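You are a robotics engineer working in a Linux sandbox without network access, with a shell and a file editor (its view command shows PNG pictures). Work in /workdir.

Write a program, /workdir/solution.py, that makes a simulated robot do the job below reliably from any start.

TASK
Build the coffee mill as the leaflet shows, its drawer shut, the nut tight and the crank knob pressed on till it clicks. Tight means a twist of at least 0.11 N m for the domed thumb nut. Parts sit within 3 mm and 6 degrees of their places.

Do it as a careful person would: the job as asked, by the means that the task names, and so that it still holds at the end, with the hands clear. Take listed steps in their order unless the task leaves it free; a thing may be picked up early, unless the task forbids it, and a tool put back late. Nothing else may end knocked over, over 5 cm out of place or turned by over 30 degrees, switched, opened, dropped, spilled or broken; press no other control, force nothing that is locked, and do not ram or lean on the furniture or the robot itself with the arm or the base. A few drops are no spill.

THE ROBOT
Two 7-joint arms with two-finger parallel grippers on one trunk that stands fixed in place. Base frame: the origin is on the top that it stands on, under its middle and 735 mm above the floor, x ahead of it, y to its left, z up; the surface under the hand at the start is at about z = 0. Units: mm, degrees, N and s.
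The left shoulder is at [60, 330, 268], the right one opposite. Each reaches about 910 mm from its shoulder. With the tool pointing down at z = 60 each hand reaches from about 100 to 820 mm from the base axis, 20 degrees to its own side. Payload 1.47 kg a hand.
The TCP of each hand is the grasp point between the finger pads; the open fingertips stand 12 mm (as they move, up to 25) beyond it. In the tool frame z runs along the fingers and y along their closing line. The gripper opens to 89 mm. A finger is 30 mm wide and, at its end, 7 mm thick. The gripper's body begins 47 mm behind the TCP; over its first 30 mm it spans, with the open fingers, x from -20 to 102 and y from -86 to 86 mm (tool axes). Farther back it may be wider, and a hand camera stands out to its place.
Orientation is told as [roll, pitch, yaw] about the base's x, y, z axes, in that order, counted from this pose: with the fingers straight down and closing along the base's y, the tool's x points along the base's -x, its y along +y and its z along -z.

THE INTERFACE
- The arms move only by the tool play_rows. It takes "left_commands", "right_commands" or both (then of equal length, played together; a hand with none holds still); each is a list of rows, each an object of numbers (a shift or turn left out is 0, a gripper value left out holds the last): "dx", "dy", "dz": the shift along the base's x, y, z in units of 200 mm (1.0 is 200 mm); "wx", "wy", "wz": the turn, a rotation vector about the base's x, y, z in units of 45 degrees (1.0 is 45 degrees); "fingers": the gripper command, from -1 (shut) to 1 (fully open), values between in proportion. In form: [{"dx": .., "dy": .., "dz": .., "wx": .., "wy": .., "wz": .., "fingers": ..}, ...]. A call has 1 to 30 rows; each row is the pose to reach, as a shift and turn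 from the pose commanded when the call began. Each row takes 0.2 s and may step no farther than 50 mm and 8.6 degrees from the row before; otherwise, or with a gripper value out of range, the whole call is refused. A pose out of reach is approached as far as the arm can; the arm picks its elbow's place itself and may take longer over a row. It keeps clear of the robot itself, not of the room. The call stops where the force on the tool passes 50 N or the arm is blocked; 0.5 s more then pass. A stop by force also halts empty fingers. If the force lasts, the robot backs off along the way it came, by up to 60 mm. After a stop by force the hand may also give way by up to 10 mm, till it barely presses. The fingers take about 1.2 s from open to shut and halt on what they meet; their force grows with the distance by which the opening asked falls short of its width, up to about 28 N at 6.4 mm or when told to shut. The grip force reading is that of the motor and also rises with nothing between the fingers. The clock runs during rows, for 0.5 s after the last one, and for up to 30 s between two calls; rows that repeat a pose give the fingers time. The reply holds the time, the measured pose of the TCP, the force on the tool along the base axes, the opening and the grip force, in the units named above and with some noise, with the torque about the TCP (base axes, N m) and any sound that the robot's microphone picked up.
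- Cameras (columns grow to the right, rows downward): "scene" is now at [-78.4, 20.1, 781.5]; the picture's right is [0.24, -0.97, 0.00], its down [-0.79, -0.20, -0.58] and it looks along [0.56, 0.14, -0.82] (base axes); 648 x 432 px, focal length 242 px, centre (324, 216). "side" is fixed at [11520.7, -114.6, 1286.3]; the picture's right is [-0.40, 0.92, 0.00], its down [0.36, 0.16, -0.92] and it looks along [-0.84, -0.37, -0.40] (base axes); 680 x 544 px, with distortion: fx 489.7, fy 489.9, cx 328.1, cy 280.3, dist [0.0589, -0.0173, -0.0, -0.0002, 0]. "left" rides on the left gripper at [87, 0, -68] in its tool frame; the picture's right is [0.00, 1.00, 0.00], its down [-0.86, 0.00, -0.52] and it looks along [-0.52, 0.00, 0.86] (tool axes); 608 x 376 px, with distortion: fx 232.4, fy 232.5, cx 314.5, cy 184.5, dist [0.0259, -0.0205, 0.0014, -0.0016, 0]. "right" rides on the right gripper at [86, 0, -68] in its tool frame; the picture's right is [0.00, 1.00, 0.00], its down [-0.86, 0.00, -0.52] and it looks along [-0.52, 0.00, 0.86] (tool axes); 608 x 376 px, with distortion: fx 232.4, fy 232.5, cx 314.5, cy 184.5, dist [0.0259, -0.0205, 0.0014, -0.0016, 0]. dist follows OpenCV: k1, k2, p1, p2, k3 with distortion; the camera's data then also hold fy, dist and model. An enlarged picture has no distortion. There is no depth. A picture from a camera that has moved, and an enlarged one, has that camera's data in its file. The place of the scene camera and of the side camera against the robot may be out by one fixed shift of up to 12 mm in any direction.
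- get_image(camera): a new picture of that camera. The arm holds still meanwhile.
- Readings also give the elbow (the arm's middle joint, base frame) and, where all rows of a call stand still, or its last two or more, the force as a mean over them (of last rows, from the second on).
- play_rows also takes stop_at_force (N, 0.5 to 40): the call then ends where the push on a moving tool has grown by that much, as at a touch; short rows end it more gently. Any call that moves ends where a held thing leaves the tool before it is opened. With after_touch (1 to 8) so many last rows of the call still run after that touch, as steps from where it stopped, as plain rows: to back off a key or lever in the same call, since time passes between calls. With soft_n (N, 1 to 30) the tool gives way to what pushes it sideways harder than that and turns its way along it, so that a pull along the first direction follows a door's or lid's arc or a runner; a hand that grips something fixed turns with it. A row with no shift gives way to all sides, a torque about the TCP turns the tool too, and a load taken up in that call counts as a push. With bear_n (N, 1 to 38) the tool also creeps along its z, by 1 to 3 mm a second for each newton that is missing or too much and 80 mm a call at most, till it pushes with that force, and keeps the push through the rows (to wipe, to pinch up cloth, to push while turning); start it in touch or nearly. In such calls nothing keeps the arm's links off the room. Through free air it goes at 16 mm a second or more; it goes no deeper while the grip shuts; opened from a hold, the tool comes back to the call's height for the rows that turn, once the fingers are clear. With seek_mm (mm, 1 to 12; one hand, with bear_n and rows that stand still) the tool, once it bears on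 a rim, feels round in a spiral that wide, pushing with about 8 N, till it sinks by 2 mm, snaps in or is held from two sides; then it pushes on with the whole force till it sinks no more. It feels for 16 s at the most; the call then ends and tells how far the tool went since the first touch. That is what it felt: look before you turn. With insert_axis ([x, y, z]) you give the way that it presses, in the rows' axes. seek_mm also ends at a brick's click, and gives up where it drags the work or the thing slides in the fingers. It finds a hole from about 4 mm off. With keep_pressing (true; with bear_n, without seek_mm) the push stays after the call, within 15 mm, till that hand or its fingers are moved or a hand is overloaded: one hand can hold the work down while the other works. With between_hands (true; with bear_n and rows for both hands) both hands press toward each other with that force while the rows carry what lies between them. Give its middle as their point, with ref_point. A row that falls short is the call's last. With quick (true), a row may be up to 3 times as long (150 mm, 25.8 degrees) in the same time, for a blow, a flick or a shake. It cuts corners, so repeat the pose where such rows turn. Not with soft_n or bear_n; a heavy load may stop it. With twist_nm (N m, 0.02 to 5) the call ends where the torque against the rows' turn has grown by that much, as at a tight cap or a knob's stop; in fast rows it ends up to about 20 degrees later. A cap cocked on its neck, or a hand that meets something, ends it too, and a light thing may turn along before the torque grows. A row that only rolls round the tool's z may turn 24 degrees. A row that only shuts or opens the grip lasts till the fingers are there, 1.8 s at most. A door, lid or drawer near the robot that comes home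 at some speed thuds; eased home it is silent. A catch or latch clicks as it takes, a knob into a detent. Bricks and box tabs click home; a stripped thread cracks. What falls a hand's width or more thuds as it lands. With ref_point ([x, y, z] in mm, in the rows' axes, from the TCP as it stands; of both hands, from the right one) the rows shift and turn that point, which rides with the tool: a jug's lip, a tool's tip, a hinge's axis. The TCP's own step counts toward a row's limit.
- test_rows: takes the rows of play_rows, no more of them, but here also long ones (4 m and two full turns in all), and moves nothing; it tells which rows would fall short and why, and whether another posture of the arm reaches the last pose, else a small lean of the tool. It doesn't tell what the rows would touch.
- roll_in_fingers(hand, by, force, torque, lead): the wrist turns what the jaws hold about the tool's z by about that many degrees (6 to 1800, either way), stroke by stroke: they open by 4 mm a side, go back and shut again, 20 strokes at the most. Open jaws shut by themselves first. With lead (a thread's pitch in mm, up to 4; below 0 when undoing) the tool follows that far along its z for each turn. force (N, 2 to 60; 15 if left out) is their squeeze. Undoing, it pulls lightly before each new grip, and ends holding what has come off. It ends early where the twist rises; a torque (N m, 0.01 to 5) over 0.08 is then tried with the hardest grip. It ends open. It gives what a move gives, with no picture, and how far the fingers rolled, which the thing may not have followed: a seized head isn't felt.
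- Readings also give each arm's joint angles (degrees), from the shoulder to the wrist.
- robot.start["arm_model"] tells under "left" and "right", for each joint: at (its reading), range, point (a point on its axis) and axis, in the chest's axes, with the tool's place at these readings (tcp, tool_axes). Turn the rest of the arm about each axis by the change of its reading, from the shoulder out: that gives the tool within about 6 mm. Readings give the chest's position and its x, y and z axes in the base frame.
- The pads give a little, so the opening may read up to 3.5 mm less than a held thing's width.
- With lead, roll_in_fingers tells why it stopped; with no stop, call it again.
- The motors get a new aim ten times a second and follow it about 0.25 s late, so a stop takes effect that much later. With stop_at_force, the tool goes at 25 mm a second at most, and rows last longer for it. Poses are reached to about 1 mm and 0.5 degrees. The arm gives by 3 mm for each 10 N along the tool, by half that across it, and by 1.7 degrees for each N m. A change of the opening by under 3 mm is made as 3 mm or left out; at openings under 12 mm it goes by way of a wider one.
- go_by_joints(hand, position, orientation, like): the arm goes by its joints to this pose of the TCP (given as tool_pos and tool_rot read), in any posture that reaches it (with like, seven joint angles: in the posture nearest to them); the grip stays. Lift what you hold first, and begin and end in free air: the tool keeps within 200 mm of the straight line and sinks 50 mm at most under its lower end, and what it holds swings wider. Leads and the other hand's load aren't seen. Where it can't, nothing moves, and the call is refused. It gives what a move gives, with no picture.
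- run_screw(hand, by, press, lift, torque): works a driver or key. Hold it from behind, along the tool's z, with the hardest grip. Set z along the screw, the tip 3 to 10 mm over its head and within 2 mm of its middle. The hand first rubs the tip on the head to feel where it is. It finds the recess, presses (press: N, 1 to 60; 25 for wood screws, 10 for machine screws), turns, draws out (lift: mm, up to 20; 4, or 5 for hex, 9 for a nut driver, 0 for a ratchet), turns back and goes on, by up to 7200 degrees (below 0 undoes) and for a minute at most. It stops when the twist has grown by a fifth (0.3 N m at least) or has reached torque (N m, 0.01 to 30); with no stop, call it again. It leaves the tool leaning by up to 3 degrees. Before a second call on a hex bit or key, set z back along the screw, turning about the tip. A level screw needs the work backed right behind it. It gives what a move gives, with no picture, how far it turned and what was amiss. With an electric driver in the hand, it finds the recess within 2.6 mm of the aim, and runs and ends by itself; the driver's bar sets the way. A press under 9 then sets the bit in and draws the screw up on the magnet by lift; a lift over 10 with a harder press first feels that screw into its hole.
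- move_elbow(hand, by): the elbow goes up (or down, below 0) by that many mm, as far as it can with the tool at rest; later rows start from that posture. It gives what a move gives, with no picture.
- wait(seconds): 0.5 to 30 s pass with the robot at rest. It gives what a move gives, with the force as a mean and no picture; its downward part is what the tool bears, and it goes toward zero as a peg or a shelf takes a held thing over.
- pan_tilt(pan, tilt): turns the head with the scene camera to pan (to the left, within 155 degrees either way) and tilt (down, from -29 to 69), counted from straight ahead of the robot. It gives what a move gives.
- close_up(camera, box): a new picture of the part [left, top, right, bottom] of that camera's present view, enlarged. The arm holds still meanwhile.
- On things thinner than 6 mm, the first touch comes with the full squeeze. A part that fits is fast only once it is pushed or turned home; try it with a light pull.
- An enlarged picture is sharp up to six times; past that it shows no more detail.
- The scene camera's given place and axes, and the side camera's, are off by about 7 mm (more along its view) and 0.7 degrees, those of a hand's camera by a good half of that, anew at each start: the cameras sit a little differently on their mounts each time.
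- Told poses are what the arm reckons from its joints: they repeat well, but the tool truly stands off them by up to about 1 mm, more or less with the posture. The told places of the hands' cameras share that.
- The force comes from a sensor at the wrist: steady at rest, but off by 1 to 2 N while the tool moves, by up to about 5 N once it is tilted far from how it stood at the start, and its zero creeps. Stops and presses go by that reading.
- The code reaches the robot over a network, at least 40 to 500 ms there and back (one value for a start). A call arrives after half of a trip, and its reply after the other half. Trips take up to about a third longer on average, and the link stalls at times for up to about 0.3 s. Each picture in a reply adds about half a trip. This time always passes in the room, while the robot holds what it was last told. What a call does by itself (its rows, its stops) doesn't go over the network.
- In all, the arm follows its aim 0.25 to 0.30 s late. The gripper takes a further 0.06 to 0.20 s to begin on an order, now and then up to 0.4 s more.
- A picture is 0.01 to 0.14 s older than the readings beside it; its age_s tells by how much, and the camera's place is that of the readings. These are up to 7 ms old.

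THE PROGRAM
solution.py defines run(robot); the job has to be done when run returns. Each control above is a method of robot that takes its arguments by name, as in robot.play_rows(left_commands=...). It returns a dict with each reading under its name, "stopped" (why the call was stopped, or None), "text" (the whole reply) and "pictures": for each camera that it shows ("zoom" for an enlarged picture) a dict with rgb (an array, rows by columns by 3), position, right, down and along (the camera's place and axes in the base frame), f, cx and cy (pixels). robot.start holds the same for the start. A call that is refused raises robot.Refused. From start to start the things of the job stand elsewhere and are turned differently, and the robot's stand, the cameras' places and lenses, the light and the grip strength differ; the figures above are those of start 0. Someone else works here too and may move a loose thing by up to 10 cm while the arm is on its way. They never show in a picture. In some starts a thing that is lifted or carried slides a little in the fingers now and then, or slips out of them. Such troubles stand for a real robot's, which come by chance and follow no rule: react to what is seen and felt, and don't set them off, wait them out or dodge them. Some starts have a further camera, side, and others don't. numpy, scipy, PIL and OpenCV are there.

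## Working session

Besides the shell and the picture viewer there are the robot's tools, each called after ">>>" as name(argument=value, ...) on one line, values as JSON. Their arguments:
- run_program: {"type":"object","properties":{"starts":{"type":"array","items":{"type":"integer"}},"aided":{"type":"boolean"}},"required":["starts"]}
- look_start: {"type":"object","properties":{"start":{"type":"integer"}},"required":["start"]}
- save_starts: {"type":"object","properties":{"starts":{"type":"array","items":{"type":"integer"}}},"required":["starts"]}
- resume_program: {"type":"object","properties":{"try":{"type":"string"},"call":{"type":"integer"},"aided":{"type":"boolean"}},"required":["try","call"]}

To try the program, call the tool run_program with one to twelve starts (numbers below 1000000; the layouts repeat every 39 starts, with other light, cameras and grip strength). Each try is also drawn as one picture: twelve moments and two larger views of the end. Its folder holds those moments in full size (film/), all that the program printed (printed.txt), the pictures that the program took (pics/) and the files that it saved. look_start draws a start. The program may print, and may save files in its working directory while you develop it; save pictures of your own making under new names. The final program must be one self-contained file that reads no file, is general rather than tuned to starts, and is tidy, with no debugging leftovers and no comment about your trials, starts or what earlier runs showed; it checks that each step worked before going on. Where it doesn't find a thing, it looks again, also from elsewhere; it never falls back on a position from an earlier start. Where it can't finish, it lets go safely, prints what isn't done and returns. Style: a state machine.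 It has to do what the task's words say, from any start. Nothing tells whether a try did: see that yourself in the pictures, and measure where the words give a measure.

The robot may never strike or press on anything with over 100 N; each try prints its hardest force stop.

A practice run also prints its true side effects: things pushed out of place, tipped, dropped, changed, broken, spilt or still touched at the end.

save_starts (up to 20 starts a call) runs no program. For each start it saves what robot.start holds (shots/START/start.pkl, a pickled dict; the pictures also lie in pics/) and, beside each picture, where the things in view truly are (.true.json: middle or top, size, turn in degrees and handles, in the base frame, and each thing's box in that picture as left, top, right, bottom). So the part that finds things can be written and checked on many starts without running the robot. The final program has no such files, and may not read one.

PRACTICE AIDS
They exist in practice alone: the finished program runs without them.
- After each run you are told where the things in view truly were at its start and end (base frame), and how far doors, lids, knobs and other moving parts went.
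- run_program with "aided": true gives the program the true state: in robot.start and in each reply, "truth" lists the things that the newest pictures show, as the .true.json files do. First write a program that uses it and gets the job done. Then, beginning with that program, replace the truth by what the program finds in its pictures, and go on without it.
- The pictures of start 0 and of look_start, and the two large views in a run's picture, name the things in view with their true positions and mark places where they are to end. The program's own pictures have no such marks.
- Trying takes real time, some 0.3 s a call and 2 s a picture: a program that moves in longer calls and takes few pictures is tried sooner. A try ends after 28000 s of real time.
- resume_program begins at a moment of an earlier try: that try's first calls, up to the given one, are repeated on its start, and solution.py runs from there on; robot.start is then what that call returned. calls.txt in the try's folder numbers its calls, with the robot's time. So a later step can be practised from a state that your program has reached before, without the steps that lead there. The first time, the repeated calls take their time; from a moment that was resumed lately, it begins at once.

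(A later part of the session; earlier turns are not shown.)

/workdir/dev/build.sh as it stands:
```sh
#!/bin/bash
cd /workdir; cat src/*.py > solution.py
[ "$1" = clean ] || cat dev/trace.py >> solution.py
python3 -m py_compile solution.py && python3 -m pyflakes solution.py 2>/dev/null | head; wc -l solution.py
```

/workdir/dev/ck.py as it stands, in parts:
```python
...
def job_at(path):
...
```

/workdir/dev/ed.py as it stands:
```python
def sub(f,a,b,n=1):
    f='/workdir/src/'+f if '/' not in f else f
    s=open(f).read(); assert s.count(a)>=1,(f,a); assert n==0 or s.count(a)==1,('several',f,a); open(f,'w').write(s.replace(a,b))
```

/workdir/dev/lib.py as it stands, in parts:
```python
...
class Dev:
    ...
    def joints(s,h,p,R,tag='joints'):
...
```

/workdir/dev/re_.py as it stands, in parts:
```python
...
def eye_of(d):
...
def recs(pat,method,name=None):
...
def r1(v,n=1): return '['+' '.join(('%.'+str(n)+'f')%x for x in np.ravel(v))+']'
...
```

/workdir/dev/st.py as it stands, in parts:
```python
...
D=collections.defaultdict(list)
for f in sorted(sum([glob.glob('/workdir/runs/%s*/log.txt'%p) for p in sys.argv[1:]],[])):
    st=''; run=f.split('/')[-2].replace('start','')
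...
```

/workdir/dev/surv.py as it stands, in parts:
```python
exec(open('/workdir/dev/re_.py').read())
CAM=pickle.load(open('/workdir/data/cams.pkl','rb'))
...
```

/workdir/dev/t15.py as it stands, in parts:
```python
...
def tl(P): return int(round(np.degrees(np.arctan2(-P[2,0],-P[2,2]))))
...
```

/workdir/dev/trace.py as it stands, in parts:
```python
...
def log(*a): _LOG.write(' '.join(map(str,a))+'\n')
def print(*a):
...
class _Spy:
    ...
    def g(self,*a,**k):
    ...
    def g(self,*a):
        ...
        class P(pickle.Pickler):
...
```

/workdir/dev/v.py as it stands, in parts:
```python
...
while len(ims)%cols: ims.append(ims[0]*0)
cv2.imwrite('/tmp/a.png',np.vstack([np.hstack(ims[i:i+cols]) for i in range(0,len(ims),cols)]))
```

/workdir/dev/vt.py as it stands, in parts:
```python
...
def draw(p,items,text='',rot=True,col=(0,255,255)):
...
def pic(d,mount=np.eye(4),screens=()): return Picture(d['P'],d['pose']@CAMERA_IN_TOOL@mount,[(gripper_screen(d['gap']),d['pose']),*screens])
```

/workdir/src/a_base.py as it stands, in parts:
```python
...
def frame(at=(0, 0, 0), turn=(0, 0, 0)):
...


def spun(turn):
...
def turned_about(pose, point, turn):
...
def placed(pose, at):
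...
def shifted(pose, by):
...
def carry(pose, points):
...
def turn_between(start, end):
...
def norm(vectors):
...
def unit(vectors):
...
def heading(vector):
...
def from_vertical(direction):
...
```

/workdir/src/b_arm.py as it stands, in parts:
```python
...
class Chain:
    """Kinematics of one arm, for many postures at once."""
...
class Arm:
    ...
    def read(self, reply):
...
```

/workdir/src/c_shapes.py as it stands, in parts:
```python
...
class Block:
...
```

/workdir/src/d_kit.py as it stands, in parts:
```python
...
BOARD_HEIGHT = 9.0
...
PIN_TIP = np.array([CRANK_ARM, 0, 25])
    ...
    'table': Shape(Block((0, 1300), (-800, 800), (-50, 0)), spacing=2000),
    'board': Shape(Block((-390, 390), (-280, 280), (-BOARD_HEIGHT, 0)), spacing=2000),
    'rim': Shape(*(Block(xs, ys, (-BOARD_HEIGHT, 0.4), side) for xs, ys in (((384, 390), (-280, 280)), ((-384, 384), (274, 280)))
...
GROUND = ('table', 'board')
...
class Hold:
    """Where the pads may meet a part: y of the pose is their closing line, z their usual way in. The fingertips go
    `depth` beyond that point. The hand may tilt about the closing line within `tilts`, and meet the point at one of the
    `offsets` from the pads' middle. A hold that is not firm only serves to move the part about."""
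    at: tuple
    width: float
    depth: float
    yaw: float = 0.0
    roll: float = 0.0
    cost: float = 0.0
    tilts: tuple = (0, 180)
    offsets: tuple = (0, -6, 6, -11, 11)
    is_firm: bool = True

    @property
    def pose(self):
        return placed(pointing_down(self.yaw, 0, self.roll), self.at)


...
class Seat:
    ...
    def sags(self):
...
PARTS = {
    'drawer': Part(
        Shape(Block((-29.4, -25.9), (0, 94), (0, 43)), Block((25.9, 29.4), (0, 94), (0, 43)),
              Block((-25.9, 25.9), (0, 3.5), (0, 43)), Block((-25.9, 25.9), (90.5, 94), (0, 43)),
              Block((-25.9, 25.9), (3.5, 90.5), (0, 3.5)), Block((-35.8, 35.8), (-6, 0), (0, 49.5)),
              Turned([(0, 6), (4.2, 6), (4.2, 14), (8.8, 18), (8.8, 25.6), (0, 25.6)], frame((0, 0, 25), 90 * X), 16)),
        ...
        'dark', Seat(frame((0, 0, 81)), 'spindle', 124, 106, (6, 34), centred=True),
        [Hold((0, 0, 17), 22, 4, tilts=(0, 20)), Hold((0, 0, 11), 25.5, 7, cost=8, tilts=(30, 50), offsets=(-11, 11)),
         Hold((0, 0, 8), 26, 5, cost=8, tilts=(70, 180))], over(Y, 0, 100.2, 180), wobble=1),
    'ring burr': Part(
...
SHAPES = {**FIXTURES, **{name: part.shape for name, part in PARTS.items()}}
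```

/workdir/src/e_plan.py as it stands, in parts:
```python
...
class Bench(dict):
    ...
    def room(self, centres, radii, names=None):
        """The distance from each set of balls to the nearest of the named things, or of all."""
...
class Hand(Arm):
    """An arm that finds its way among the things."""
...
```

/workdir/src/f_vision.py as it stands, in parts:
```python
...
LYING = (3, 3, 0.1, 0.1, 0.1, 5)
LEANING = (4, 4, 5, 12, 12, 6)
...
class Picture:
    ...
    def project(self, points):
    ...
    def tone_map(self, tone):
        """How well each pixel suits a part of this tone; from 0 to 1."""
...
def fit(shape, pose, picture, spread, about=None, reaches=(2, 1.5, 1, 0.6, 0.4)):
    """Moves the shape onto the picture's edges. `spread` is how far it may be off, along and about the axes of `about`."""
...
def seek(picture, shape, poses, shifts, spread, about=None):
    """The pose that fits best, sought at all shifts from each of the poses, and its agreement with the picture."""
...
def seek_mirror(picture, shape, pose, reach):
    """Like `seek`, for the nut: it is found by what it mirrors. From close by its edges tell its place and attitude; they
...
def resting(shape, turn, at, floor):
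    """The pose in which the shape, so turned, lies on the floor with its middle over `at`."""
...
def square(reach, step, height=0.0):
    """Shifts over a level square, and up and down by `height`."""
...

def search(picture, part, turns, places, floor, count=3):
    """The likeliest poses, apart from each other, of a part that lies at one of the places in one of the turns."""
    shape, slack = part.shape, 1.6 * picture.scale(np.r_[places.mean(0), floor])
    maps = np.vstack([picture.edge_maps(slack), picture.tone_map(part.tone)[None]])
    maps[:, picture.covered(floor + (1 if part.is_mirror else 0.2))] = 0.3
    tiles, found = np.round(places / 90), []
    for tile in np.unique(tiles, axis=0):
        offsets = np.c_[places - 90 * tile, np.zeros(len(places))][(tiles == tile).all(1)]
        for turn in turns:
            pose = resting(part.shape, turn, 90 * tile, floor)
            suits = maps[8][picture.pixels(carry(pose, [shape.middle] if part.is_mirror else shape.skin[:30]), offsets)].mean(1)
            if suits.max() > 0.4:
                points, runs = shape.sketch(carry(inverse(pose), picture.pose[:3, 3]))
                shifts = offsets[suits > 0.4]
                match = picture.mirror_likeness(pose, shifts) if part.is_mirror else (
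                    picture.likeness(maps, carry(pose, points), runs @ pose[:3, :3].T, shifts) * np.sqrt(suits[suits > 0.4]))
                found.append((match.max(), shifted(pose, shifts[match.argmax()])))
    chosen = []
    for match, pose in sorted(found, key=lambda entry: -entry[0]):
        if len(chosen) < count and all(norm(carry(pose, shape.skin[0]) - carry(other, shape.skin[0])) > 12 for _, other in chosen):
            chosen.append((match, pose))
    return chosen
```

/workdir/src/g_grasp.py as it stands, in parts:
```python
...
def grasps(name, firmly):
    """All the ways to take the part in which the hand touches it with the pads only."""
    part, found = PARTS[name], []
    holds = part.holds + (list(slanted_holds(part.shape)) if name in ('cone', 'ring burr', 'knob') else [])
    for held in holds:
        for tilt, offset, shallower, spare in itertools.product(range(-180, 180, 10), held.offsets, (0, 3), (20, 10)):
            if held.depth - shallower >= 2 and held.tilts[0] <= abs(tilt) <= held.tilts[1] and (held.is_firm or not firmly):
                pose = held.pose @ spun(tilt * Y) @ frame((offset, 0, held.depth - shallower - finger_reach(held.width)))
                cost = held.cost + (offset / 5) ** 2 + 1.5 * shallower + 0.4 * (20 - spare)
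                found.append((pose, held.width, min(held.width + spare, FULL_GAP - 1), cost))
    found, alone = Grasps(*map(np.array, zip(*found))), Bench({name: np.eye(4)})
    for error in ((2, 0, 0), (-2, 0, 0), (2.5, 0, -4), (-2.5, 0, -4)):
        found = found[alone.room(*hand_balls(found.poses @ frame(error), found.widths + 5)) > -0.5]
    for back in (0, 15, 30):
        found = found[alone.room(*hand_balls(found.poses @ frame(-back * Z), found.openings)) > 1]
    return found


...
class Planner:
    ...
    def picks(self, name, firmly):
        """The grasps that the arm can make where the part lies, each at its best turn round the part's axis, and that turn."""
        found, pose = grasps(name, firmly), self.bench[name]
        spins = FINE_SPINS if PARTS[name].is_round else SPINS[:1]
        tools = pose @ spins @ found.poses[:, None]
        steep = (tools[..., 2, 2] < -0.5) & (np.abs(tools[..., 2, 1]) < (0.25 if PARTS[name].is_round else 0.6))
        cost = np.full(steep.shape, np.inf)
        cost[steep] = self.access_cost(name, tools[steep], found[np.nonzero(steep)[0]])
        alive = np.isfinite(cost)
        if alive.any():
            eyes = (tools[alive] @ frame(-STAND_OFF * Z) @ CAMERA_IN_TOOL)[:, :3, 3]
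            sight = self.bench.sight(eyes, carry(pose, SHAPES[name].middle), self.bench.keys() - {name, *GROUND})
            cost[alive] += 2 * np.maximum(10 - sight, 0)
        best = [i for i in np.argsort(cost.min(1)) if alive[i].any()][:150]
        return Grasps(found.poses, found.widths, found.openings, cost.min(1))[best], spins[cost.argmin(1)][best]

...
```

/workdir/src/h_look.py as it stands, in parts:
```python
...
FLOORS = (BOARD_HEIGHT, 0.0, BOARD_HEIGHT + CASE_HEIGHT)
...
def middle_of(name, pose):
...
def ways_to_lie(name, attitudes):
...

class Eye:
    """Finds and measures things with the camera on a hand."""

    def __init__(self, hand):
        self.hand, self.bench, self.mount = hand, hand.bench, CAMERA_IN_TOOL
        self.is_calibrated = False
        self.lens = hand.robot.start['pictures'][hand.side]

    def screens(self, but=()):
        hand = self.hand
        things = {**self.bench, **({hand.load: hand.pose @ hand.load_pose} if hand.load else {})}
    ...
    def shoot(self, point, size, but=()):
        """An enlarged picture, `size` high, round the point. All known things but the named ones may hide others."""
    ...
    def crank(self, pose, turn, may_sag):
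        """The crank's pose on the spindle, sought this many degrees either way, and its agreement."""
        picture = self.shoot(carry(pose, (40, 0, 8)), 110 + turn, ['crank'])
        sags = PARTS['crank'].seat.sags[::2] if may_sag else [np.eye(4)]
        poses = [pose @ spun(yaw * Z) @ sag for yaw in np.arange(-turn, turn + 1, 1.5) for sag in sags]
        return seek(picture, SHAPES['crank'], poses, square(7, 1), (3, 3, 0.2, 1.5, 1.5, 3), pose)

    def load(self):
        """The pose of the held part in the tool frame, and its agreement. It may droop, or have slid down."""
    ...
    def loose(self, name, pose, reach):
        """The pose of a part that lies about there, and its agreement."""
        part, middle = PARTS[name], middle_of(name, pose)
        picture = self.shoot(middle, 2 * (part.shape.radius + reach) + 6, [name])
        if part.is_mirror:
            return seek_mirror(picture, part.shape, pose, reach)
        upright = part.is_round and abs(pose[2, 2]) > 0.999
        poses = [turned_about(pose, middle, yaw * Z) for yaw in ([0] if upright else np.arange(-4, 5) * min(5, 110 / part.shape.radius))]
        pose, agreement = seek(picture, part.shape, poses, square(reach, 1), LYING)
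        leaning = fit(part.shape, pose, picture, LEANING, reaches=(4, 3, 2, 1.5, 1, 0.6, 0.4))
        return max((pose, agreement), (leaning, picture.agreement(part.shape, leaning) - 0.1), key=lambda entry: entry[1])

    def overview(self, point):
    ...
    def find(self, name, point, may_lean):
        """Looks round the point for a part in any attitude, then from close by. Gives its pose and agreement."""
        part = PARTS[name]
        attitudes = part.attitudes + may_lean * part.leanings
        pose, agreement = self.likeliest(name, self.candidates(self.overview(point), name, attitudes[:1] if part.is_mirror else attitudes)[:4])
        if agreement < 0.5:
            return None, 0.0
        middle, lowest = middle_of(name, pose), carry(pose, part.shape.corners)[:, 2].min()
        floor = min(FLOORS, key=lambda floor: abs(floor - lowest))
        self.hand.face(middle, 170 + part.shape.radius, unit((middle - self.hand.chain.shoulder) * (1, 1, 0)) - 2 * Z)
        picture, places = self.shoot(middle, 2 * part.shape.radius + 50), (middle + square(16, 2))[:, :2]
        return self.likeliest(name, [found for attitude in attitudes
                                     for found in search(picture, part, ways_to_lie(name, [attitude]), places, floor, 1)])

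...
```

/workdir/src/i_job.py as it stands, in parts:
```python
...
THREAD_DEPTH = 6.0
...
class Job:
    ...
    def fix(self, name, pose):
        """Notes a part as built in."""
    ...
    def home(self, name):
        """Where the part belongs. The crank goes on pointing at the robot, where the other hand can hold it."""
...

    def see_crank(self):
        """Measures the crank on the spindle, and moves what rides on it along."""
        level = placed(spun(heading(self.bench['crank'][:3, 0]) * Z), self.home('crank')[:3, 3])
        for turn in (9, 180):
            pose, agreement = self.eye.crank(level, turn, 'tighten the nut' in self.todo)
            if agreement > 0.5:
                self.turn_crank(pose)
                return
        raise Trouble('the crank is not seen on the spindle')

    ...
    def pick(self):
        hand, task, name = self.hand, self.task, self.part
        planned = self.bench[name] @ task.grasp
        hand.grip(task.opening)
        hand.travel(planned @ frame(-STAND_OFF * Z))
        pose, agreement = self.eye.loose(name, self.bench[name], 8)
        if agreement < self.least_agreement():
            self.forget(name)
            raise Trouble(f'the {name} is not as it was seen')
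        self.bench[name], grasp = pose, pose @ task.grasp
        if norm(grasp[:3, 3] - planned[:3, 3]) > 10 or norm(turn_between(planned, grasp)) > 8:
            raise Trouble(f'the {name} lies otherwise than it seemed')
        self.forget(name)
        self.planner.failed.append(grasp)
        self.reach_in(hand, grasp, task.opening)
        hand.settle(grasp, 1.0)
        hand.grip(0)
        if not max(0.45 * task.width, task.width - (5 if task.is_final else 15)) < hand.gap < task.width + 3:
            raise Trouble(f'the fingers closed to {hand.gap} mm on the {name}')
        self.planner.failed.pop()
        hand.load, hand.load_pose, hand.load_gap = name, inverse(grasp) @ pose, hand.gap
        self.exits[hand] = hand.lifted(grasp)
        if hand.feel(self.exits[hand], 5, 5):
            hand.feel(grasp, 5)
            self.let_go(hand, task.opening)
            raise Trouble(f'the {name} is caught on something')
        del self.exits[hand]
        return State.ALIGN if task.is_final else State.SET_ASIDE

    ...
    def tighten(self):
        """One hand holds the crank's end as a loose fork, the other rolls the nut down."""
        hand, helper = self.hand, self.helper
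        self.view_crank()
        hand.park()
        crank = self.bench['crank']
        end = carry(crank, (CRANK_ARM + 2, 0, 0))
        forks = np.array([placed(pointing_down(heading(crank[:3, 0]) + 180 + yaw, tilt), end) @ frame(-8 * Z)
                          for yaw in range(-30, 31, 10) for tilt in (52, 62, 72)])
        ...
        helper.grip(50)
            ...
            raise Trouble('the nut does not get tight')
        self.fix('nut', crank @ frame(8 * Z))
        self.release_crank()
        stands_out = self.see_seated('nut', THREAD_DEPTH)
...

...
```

View /workdir/runs/042_start60/film.png

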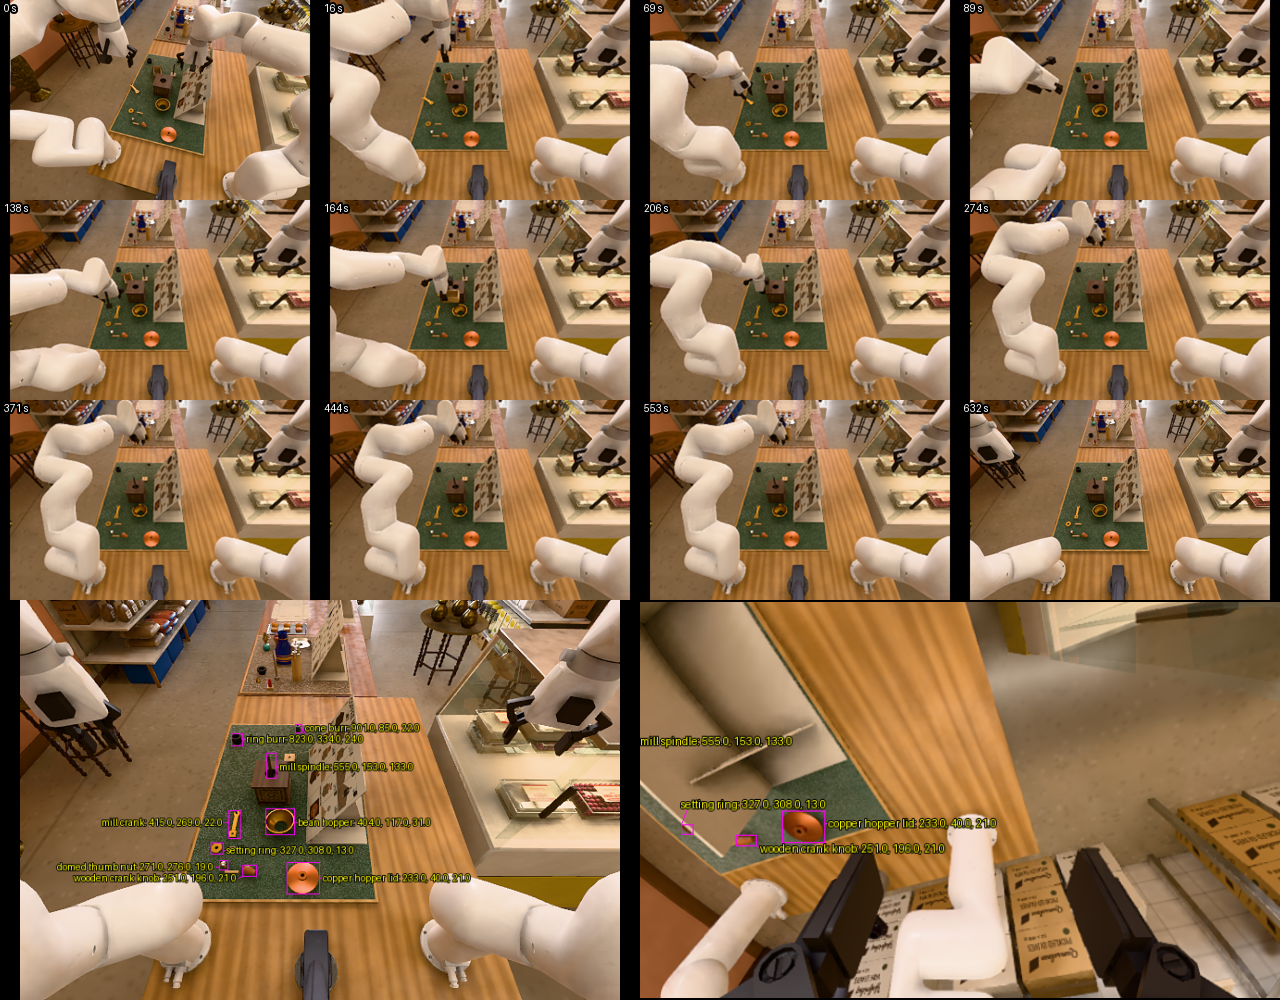

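```bash
cd /workdir; cat > /tmp/e.py <<'E'
exec(open('/workdir/dev/ed.py').read())
sub('d_kit.py','''    """Where the pads may meet a part: y of the pose is their closing line, z their usual way in. The fingertips go
    `depth` beyond that point. The hand may tilt about the closing line within `tilts`, and meet the point at one of the
    `offsets` from the pads' middle. A hold that is not firm only serves to move the part about."""''',
'''    """Where the pads may meet a part: y of the pose is their closing line, z their usual way in. The fingertips go
    `depth` beyond that point, or fall short of that by one of `shortfalls`. The hand may tilt about the closing line
    within `tilts`, and meet the point at one of the `offsets` from the pads' middle. A hold that is not firm only serves
    to move the part about."""''')
sub('d_kit.py','''    offsets: tuple = (0, -6, 6, -11, 11)
''','''    offsets: tuple = (0, -6, 6, -11, 11)
    shortfalls: tuple = (0, 3)
''')
sub('d_kit.py','''Hold((0, 0, 11), 25.5, 7, cost=8, tilts=(30, 50), offsets=(-11, 11)),
''','''Hold((0, 0, 11), 25.5, 7, cost=8, tilts=(30, 50), offsets=(-11, 11), shortfalls=(0,)),
         Hold((0, 0, 8), 26, 7, cost=8, tilts=(60, 60), offsets=(-14, 14)),
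''')
sub('g_grasp.py','held.offsets, (0, 3), (20, 10))','held.offsets, held.shortfalls, (20, 10))')
sub('g_grasp.py','(tools[..., 2, 2] < -0.5)','(tools[..., 2, 2] < -0.45)')
E
python3 /tmp/e.py; dev/build.sh; cat dev/load.py; cat > /tmp/t2.py <<'E'
exec(open('/workdir/dev/ck.py').read())
job=job_at('042_start60/c/0106_PLAN'); H=job.hand; ch=H.chain; PL=job.planner
for n in ('ring burr','crank'): job.bench.pop(n)
mode=sys.argv[1]
if 'w' in mode:
    def slack(self,joints):
        to_limit = np.minimum(joints - self.limits[0], self.limits[1] - joints).min(1)
        return np.minimum(to_limit, np.minimum(joints[:, 3] - 22, np.maximum(joints[:, 5] - 10,5)))
    Chain.slack=slack
if 'r' in mode:
    old=Hand.arm_room; Hand.arm_room=lambda s,j,r: old(s,j,r)+13
for y in (200,150,100,50,0):
    o=[]
    for x in (840,860,880,900,920):
        job.bench['cone']=frame((x,y,9)); g,sp=PL.picks('cone',False)
        o.append('%3d:%-9s'%(np.hypot(x-60,y-330),'%d/%.0f'%(tl(job.bench['cone']@sp[0]@g.poses[0]),g.costs[0]) if len(sp) else '-'))
    print(mode,y,*o,flush=True)
E
(python3 /tmp/t2.py x > /tmp/o1; python3 /tmp/t2.py w >> /tmp/o1) & (python3 /tmp/t2.py r >/tmp/o2; python3 /tmp/t2.py wr >> /tmp/o2); wait; cat /tmp/o1 /tmp/o2
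```

```text
2072 solution.py
import glob,sys,pickle,time,os,json
for _f in sorted(glob.glob('/workdir/src/*.py')): exec(compile(open(_f).read(),_f,'exec'))
np.set_printoptions(suppress=True,precision=2,linewidth=200)
TRUE={'grounds drawer':'drawer','mill spindle':'spindle','cone burr':'cone','ring burr':'ring burr','bean hopper':'hopper','copper hopper lid':'lid','setting ring':'setting ring','mill crank':'crank','domed thumb nut':'nut','wooden crank knob':'knob','coffee mill leaflet':'easel','inlaid mill case':'case','coffee mill board':'board'}
def start_truth(s):
    T={}
    for f in sorted(glob.glob(f'/workdir/shots/{s%39}/pics/*.true.json')):
        for t in json.load(open(f))['things']:
            if t['name'] in TRUE: T.setdefault(TRUE[t['name']],t)
    return T
x 200 790:-20/1     810:-20/5     830:-40/19    850:-50/24    869:-60/42   
x 150 800:-20/1     820:-30/16    839:-40/20    859:-50/27    878:-60/60   
x 100 813:-20/12    832:-40/19    851:-50/23    870:-60/44    890:-        
x 50 828:-50/25    847:-50/28    866:-60/41    885:-         904:-        
x 0 846:-         865:-         883:-         902:-         921:-        
w 200 790:-20/1     810:-20/5     830:-40/19    850:-50/24    869:-60/42   
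w 150 800:-20/1     820:-30/16    839:-40/20    859:-50/27    878:-50/58   
w 100 813:-20/12    832:-40/19    851:-50/23    870:-60/44    890:-        
w 50 828:-50/25    847:-50/28    866:-60/41    885:-         904:-        
w 0 846:-         865:-         883:-         902:-         921:-        
r 200 790:-20/1     810:-20/5     830:-40/19    850:-50/24    869:-60/42   
r 150 800:-20/1     820:-30/16    839:-40/20    859:-50/27    878:-60/55   
r 100 813:-20/10    832:-40/19    851:-50/23    870:-60/40    890:-        
r 50 828:-50/21    847:-50/23    866:-60/36    885:-         904:-        
r 0 846:-         865:-         883:-         902:-         921:-        
wr 200 790:-20/1     810:-20/5     830:-40/19    850:-50/24    869:-60/42   
wr 150 800:-20/1     820:-30/16    839:-40/20    859:-50/27    878:-50/53   
wr 100 813:-20/10    832:-40/19    851:-50/23    870:-60/40    890:-        
wr 50 828:-50/21    847:-50/23    866:-60/36    885:-         904:-        
wr 0 846:-         865:-         883:-         902:-         921:-        
```

```bash
cd /workdir; cat > /tmp/e.py <<'E'
exec(open('/workdir/dev/ed.py').read())
sub('h_look.py','''        sags = PARTS['crank'].seat.sags[::2] if may_sag else [np.eye(4)]
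''','''        sags, tilt = (PARTS['crank'].seat.sags[::2], 1.5) if may_sag else ([np.eye(4)], 0.02)
''')
sub('h_look.py','(3, 3, 0.2, 1.5, 1.5, 3), pose)','(3, 3, 0.05, tilt, tilt, 3), pose)')
sub('h_look.py','''        """The pose of a part that lies about there, and its agreement."""
        part, middle = PARTS[name], middle_of(name, pose)
        picture = self.shoot(middle, 2 * (part.shape.radius + reach) + 6, [name])
        if part.is_mirror:
            return seek_mirror(picture, part.shape, pose, reach)
        upright = part.is_round and abs(pose[2, 2]) > 0.999
        poses = [turned_about(pose, middle, yaw * Z) for yaw in ([0] if upright else np.arange(-4, 5) * min(5, 110 / part.shape.radius))]
        pose, agreement = seek(picture, part.shape, poses, square(reach, 1), LYING)
        leaning = fit(part.shape, pose, picture, LEANING, reaches=(4, 3, 2, 1.5, 1, 0.6, 0.4))
        return max((pose, agreement), (leaning, picture.agreement(part.shape, leaning) - 0.1), key=lambda entry: entry[1])
''','''        """The pose of a part that lies about there, and its agreement. It is taken to lie flat unless it clearly leans."""
        part, flat = PARTS[name], settled(name, pose)
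        picture = self.shoot(middle_of(name, pose), 2 * (part.shape.radius + reach) + 6, [name])
        if part.is_mirror:
            return seek_mirror(picture, part.shape, flat, reach)
        found = [seek(picture, part.shape, nearby_turns(name, start), square(reach, 1), LYING)
                 for start in ([flat] if flat is pose else [flat, pose])]
        leaning = fit(part.shape, found[-1][0], picture, LEANING, reaches=(4, 3, 2, 1.5, 1, 0.6, 0.4))
        doubt = 0.1 if self.is_propped(name, leaning) else 0.25
        return max(found[0], (leaning, picture.agreement(part.shape, leaning) - doubt), key=lambda entry: entry[1])

    def is_propped(self, name, pose):
        """Whether the part, in this pose, is above the ground and touches something that it can lean on."""
        points = carry(pose, np.vstack([SHAPES[name].corners, SHAPES[name].skin]))
        return self.bench.room(points, 0.0, GROUND) > -4 and self.bench.room(points, 0.0, self.bench.keys() - {name, *GROUND}) < 5
''')
sub('h_look.py','''

class Eye:''','''

def nearby_turns(name, pose):
    """The pose, turned a little either way about the vertical, if that makes a difference."""
    part = PARTS[name]
    yaws = [0] if part.is_round and abs(pose[2, 2]) > 0.999 else np.arange(-4, 5) * min(5, 110 / part.shape.radius)
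    return [turned_about(pose, middle_of(name, pose), yaw * Z) for yaw in yaws]


def floor_under(name, pose):
    lowest = carry(pose, SHAPES[name].corners)[:, 2].min()
    return min(FLOORS, key=lambda floor: abs(floor - lowest))


def settled(name, pose):
    """The pose itself if the part lies in one of its attitudes; else the likest pose in which it does."""
    part = PARTS[name]
    turns, axes = np.array(ways_to_lie(name, part.attitudes)), slice(2 if part.is_round else 0, 3)
    turn = turns[norm((turns - pose)[:, :3, axes]).sum(1).argmin()]
    ups = [np.degrees(np.arccos(each[2, axes].clip(-1, 1))) for each in (turn, pose)]
    return pose if norm(ups[0] - ups[1]) < 1 else resting(part.shape, turn, middle_of(name, pose), floor_under(name, pose))


class Eye:''')
sub('h_look.py','''        middle, lowest = middle_of(name, pose), carry(pose, part.shape.corners)[:, 2].min()
        floor = min(FLOORS, key=lambda floor: abs(floor - lowest))
''','''        middle, floor = middle_of(name, pose), floor_under(name, pose)
''')
sub('h_look.py','places, floor, 1)])','places, floor, 1, by_tone=False)])')
sub('f_vision.py','floor, count=3):','floor, count=3, by_tone=True):')
sub('f_vision.py','picture.tone_map(part.tone)[None]])','np.maximum(picture.tone_map(part.tone), not by_tone)[None]])')
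sub('d_kit.py',"Block((-390, 390), (-280, 280), (-BOARD_HEIGHT, 0))","Block((-390, 390), (-280, 280), (-50, 0))")
sub('i_job.py','''        self.bench[name], grasp = pose, pose @ task.grasp
''','''        if PARTS[name].is_round:
            pose = pose @ spun(turn_between(pose, self.bench[name]) @ pose[:3, 2] * Z)
        self.bench[name], grasp = pose, pose @ task.grasp
''')
sub('i_job.py','''        level = placed(spun(heading(self.bench['crank'][:3, 0]) * Z), self.home('crank')[:3, 3])
        for turn in (9, 180):
            pose, agreement = self.eye.crank(level, turn, 'tighten the nut' in self.todo)
''','''        for turn in (9, 180):
            pose, agreement = self.eye.crank(self.level_crank(), turn, 'tighten the nut' in self.todo)
''')
sub('i_job.py','''    def see_crank(self):''','''    def level_crank(self):
        return placed(spun(heading(self.bench['crank'][:3, 0]) * Z), self.home('crank')[:3, 3])

    def see_crank(self):''')
sub('i_job.py','''        self.fix('nut', crank @ frame(8 * Z))
''','''        self.fix('crank', self.level_crank())
        self.fix('nut', shifted(self.home('nut'), -THREAD_DEPTH * Z))
''')
E
python3 /tmp/e.py; dev/build.sh; cat > /tmp/t2.py <<'E'
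exec(open('/workdir/dev/re_.py').read())
ims=[]
for d in recs('04[02]*','crank'):
    if d['load']!='knob': continue
    run='/workdir/runs/'+d['id'].split(':')[0].replace('_','_start'); n=int(d['id'][-3:])
    cs=[pickle.load(open(f,'rb')) for f in sorted(glob.glob(run+'/c/*_CHECK.pkl'))]; c=[c for c in cs if c['pics']==n]
    e=eye_of(d); P,a=e.crank(d['args'][0],d['args'][1],False); old=d['out'][0]
    k=c[0]['bench']['knob'][:3,3] if c else np.zeros(3)*np.nan
    pecks=open(run+'/log.txt').read().split('P%d crank'%n)[1].split('CHECK')[0].count('TOUCH')
    ray=unit((carry(P,PIN_TIP)-e.pic.pose[:3,3]))
    print(d['id'],'%.2f>%.2f'%(d['out'][1],a),'slant %.0f'%from_vertical(-ray),'new-old',r1((carry(P,PIN_TIP)-carry(old,PIN_TIP))),'new-ins',r1((carry(P,PIN_TIP)-k)[:2]),'touches',pecks,'hub',r1((P[:3,3]-d['bench']['case'][:3,3])[:2]))
    u=e.pic.project(carry(P,PIN_TIP-8*Z)).astype(int); im=np.array(draw(e.pic,[(SHAPES['crank'],P)],'',rot=False)); im=np.pad(im,((70,70),(70,70),(0,0)))[u[1]:u[1]+140,u[0]:u[0]+140]
    ims.append(cv2.resize(im,None,fx=2,fy=2,interpolation=cv2.INTER_CUBIC))
cv2.imwrite('/tmp/a.png',np.vstack([np.hstack(ims[k:k+5]) for k in (0,5,10)])[...,::-1])
E
python3 /tmp/t2.py
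```

```text
2102 solution.py
040_46:082 0.85>0.83 slant 24 new-old [-0.1 0.1 -0.3] new-ins [0.2 -0.7] touches 5 hub [-0.5 -3.7]
040_50:085 0.83>0.83 slant 24 new-old [0.4 -0.2 0.8] new-ins [0.4 -0.2] touches 1 hub [-0.6 1.6]
040_51:096 0.88>0.88 slant 23 new-old [0.4 0.1 0.8] new-ins [0.4 0.1] touches 0 hub [-1.8 -0.0]
040_52:076 0.91>0.93 slant 15 new-old [-0.1 0.0 -0.2] new-ins [-0.1 0.0] touches 0 hub [-0.3 1.1]
040_54:107 0.87>0.89 slant 25 new-old [0.3 -0.1 0.5] new-ins [0.3 -0.1] touches 1 hub [-1.5 2.0]
040_55:093 0.78>0.79 slant 18 new-old [0.1 0.1 0.6] new-ins [0.1 0.1] touches 1 hub [-0.4 -2.6]
040_56:090 0.89>0.89 slant 21 new-old [0.1 -0.1 0.4] new-ins [0.1 -0.1] touches 1 hub [-0.9 -1.5]
040_59:064 0.91>0.82 slant 17 new-old [-0.4 -2.1 -0.7] new-ins [-1.5 -4.7] touches 16 hub [-2.5 1.0]
040_61:091 0.83>0.85 slant 22 new-old [0.0 -0.2 0.1] new-ins [0.0 -0.2] touches 1 hub [-2.5 0.3]
042_59:078 0.90>0.87 slant 8 new-old [-0.2 -0.1 -0.7] new-ins [-0.2 -0.1] touches 0 hub [-1.1 -2.8]
042_62:109 0.95>0.96 slant 9 new-old [0.1 0.5 0.9] new-ins [0.1 0.5] touches 1 hub [-1.1 1.4]
042_63:132 0.93>0.93 slant 12 new-old [0.0 1.8 0.2] new-ins [nan nan] touches 33 hub [-1.5 0.8]
042_63:135 0.94>0.88 slant 13 new-old [0.4 1.6 1.1] new-ins [0.2 4.4] touches 16 hub [-3.6 0.1]
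042_63:152 0.95>0.75 slant 118 new-old [6.1 -0.9 2.2] new-ins [nan nan] touches 4 hub [1.5 -2.5]
042_63:157 1.00>0.96 slant 3 new-old [0.5 0.2 1.1] new-ins [1.4 0.7] touches 1 hub [-3.9 0.3]
042_65:094 0.91>0.90 slant 18 new-old [0.3 -0.5 1.6] new-ins [0.3 -0.5] touches 1 hub [-2.6 -1.1]
042_67:070 0.92>0.86 slant 11 new-old [0.1 0.1 0.9] new-ins [0.1 0.1] touches 1 hub [-1.9 -0.2]
042_68:081 0.94>0.96 slant 14 new-old [0.4 0.1 0.8] new-ins [0.4 0.1] touches 0 hub [-1.2 -0.1]
042_69:103 0.94>0.78 slant 15 new-old [0.1 1.7 0.7] new-ins [0.6 0.9] touches 3 hub [-1.9 -5.5]
042_70:087 0.78>0.89 slant 17 new-old [0.1 0.7 1.5] new-ins [0.1 0.7] touches 1 hub [-2.4 -8.8]
```

View /tmp/a.png

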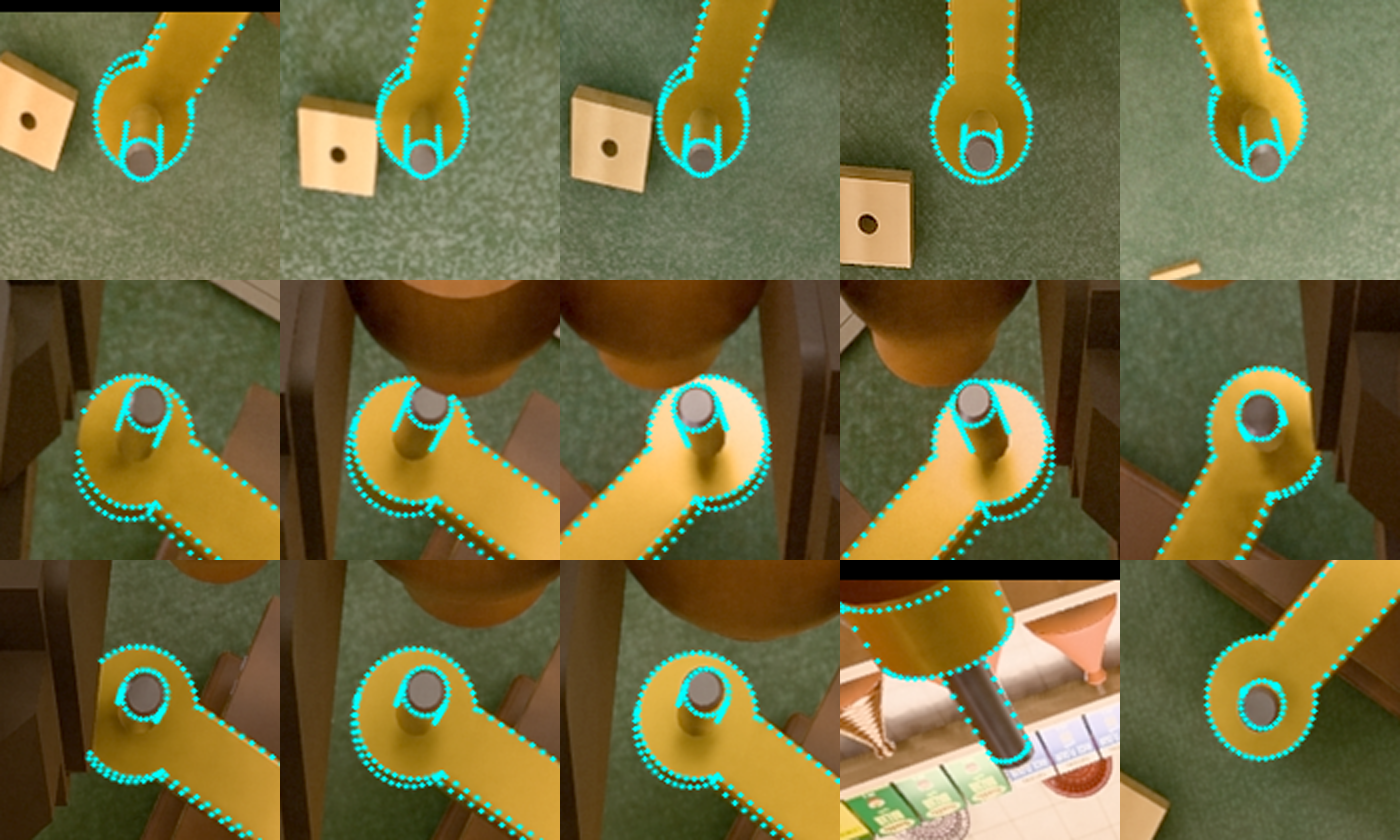

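```bash
cd /workdir/runs; awk '/CHECK: the knob is not seen/{f=1} f' 042_start63/log.txt | grep -v 'loose knob 0.[0-6]' | cut -c1-260 | head -64
```

```text
## CHECK: the knob is not seen on the mill
RECOVER knob call 692 t1461 real 2945 cpu 406
CHOOSE knob call 692 t1461 real 2945 cpu 406
PLAN knob call 692 t1461 real 2945 cpu 406
LOCATE knob call 692 t1461 real 2945 cpu 406
    693 r go_b t1465 [392.9 -186.7 324.5] [0 20 -150] F [-1.1 1.4 0.0] g 46.8 
  P141 candidates knob 0.81 [467 -184 26] t0 0.77 [467 -184 26] t180 0.44 [473 -181 21] t77 0.42 [501 -110 119] t77 true [469.0, -186.0, 27.0] 180
  P142 loose knob 0.75 [469.5 -179.7 -3.4] y-0.2 t10.2  | err [0.3 3.2 -13.1] true y-85.0 t180 0.6s
  P143 loose knob 0.93 [469.3 -184.1 44.0] y179.7 t180.0  | err [0.3 1.9 -0.5] true y-85.0 t180 0.6s
    704 r go_b t1480 [421.4 -267.5 113.2] [-0 40 -120] F [-0.7 1.7 -0.3] g 46.8 
    705 r play1 t1482 [421.5 -267.6 94.2] [-0 40 -120] F [-0.8 1.6 0.0] g 46.8 
  P149 loose knob 0.95 [469.3 -184.9 44.2] y-177.8 t179.7  | err [0.3 1.0 -0.3] true y-85.0 t180 0.6s
PLAN knob call 713 t1482 real 2981 cpu 415
  plan knob final tilt -60>124 lift 0.0 w 27 47 [] at [458 -182 35] to [454 -149 195]
PICK knob call 713 t1482 real 2991 cpu 424
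    714 r play1 t1501 [421.5 -267.6 94.2] [-0 40 -120] F [-1.0 1.8 -0.2] g 46.8 
    715 r go_b t1504 [335.7 -233.8 87.4] [-21 6 -138] F [-0.9 1.3 0.3] g 46.8 
    716 r go_b t1506 [303.4 -284.8 87.4] [26 -12 -169] F [-0.6 1.3 0.6] g 46.8 
    717 r go_b t1510 [403.8 -169.1 67.5] [1 60 168] F [-0.2 1.6 -0.2] g 46.8 
  P150 loose knob 0.98 [469.1 -184.7 44.3] y-177.9 t179.8  | err [0.0 1.3 -0.2] true y-85.0 t180 0.7s
    720 r play1 t1513 [403.2 -169.4 68.2] [0 60 167] F [-0.3 1.8 -0.2] g 46.8 
    721 r play13f t1516 [458.0 -181.6 35.3] [0 60 167] F [-1.0 2.1 -0.5] g 46.8 
    722 r play5 t1518 [458.0 -181.7 35.5] [0 60 167] F [-0.5 1.9 -0.4] g 46.8 
    723 r play1 t1519 [457.9 -181.7 35.5] [0 60 167] F [-0.5 1.9 0.0] g 26.4 
    724 r play5f t1521 [458.0 -181.5 54.9] [0 60 167] F [-0.3 1.9 -0.3] g 26.4 
ALIGN knob call 724 t1521 real 3019 cpu 426
    725 r play2 t1524 [457.7 -182.1 95.0] [0 60 167] F [0.0 1.9 -0.7] g 26.4 
    726 r play1 t1525 [458.2 -181.6 115.9] [0 60 167] F [-2.2 2.2 0.7] g 26.4 
    727 r play2 t1527 [459.3 -185.3 155.4] [13 61 -178] F [-0.3 2.2 -0.1] g 26.4 
   REFUSED go_by_joints it found no way there; nothing moved
    729 r play26 t1533 [377.8 -125.3 256.9] [170 -56 -148] F [0.1 1.3 -1.0] g 26.4 
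  P151 load knob 0.95 [388.0 -119.9 248.5] y-172.5 t5.6 moved [0.1 0.1 -0.0] [0.8 1.9 -0.7] | err [0.1 0.3 0.9] true y95.0 t7 2.0s
  P152 crank crank 0.95 [542.5 -152.0 178.1] y166.2 t1.7  | err [0.8 0.2 -0.5] true y166.0 t2 0.7s
    734 r go_b t1540 [456.0 -138.6 226.1] [170 -54 -147] F [0.0 1.1 -1.0] g 26.4 
INSERT knob call 734 t1540 real 3050 cpu 432
    735 r play3f t1541 [456.5 -138.6 214.3] [170 -54 -147] F [0.0 1.2 -0.9] g 26.4 
    736 r play5 t1543 [456.3 -138.7 214.0] [170 -54 -147] F [0.1 1.2 -0.9] g 26.4 
    737 r play12f t1545 [455.8 -138.5 209.3] [170 -54 -147] F [0.2 1.0 -0.8] g 26.4 TOUCH
    738 r play1 t1546 [455.9 -138.5 212.7] [170 -54 -147] F [0.1 1.0 -1.0] g 26.4 
    739 r play5 t1547 [457.1 -138.5 212.6] [170 -54 -147] F [0.1 1.1 -0.9] g 26.4 
    740 r play11f t1549 [456.7 -138.2 209.6] [170 -54 -147] F [0.2 0.9 -0.6] g 26.4 TOUCH
    741 r play1 t1550 [456.8 -138.0 212.5] [170 -54 -147] F [0.3 1.1 -0.8] g 26.4 
    742 r play5 t1551 [455.2 -140.0 212.5] [170 -54 -147] F [0.0 0.9 -0.9] g 26.4 
    743 r play11f t1554 [455.5 -139.5 199.3] [171 -54 -148] F [0.2 0.9 -0.1] g 26.4 TOUCH
    744 r play1 t1555 [455.5 -139.5 199.3] [171 -54 -148] F [0.0 1.0 -0.7] g 46.8 
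    745 r play3 t1556 [450.1 -141.0 198.0] [171 -53 -148] F [0.2 1.1 -0.7] g 46.8 stopped in row 2 (right hand): the arm was blocked (hand on something outside); the commanded pose is now the measured one the right wrist leant on something, up to 20 N
## INSERT: stopped in row 2 (right hand): the arm was blocked (hand on something outside); the commanded pose is now the measured one
RECOVER knob call 745 t1556 real 3075 cpu 432
CHOOSE knob call 745 t1556 real 3075 cpu 432
PLAN knob call 745 t1556 real 3075 cpu 432
  plan knob final tilt -4>-1 lift 0.0 w 27 47 [] at [464 -138 225] to [465 -133 225]
PICK knob call 745 t1556 real 3090 cpu 447
    746 r play1 t1572 [450.1 -141.0 197.9] [171 -53 -148] F [0.2 0.9 -0.7] g 46.8  the right wrist leant on something, up to 5 N
    747 r play2 t1574 [449.5 -141.7 237.5] [171 -53 -148] F [0.2 1.2 -0.8] g 46.8  the right wrist leant on something, up to 5 N
    748 r go_b t1576 [506.6 -239.8 338.1] [170 -51 -178] F [0.5 1.0 -0.7] g 46.8 
    749 r go_b t1581 [443.4 -187.3 288.8] [4 -7 -153] F [-0.9 1.2 0.4] g 46.8 
    750 r go_b t1582 [462.9 -145.0 289.2] [-5 4 -156] F [-0.9 1.2 0.5] g 46.8 
  P153 loose knob 0.85 [464.5 -134.4 183.4] y171.6 t1.8  | err [-1.1 1.6 -1.1] true y101.0 t2 0.8s
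## PICK: the knob lies otherwise than it seemed
RECOVER knob call 752 t1582 real 3117 cpu 449
CHOOSE knob call 752 t1582 real 3117 cpu 449
PLAN knob call 752 t1582 real 3117 cpu 449
  plan knob final tilt -2>-1 lift 0.0 w 27 47 [] at [463 -134 223] to [465 -133 225]
PICK knob call 752 t1582 real 3134 cpu 466
```

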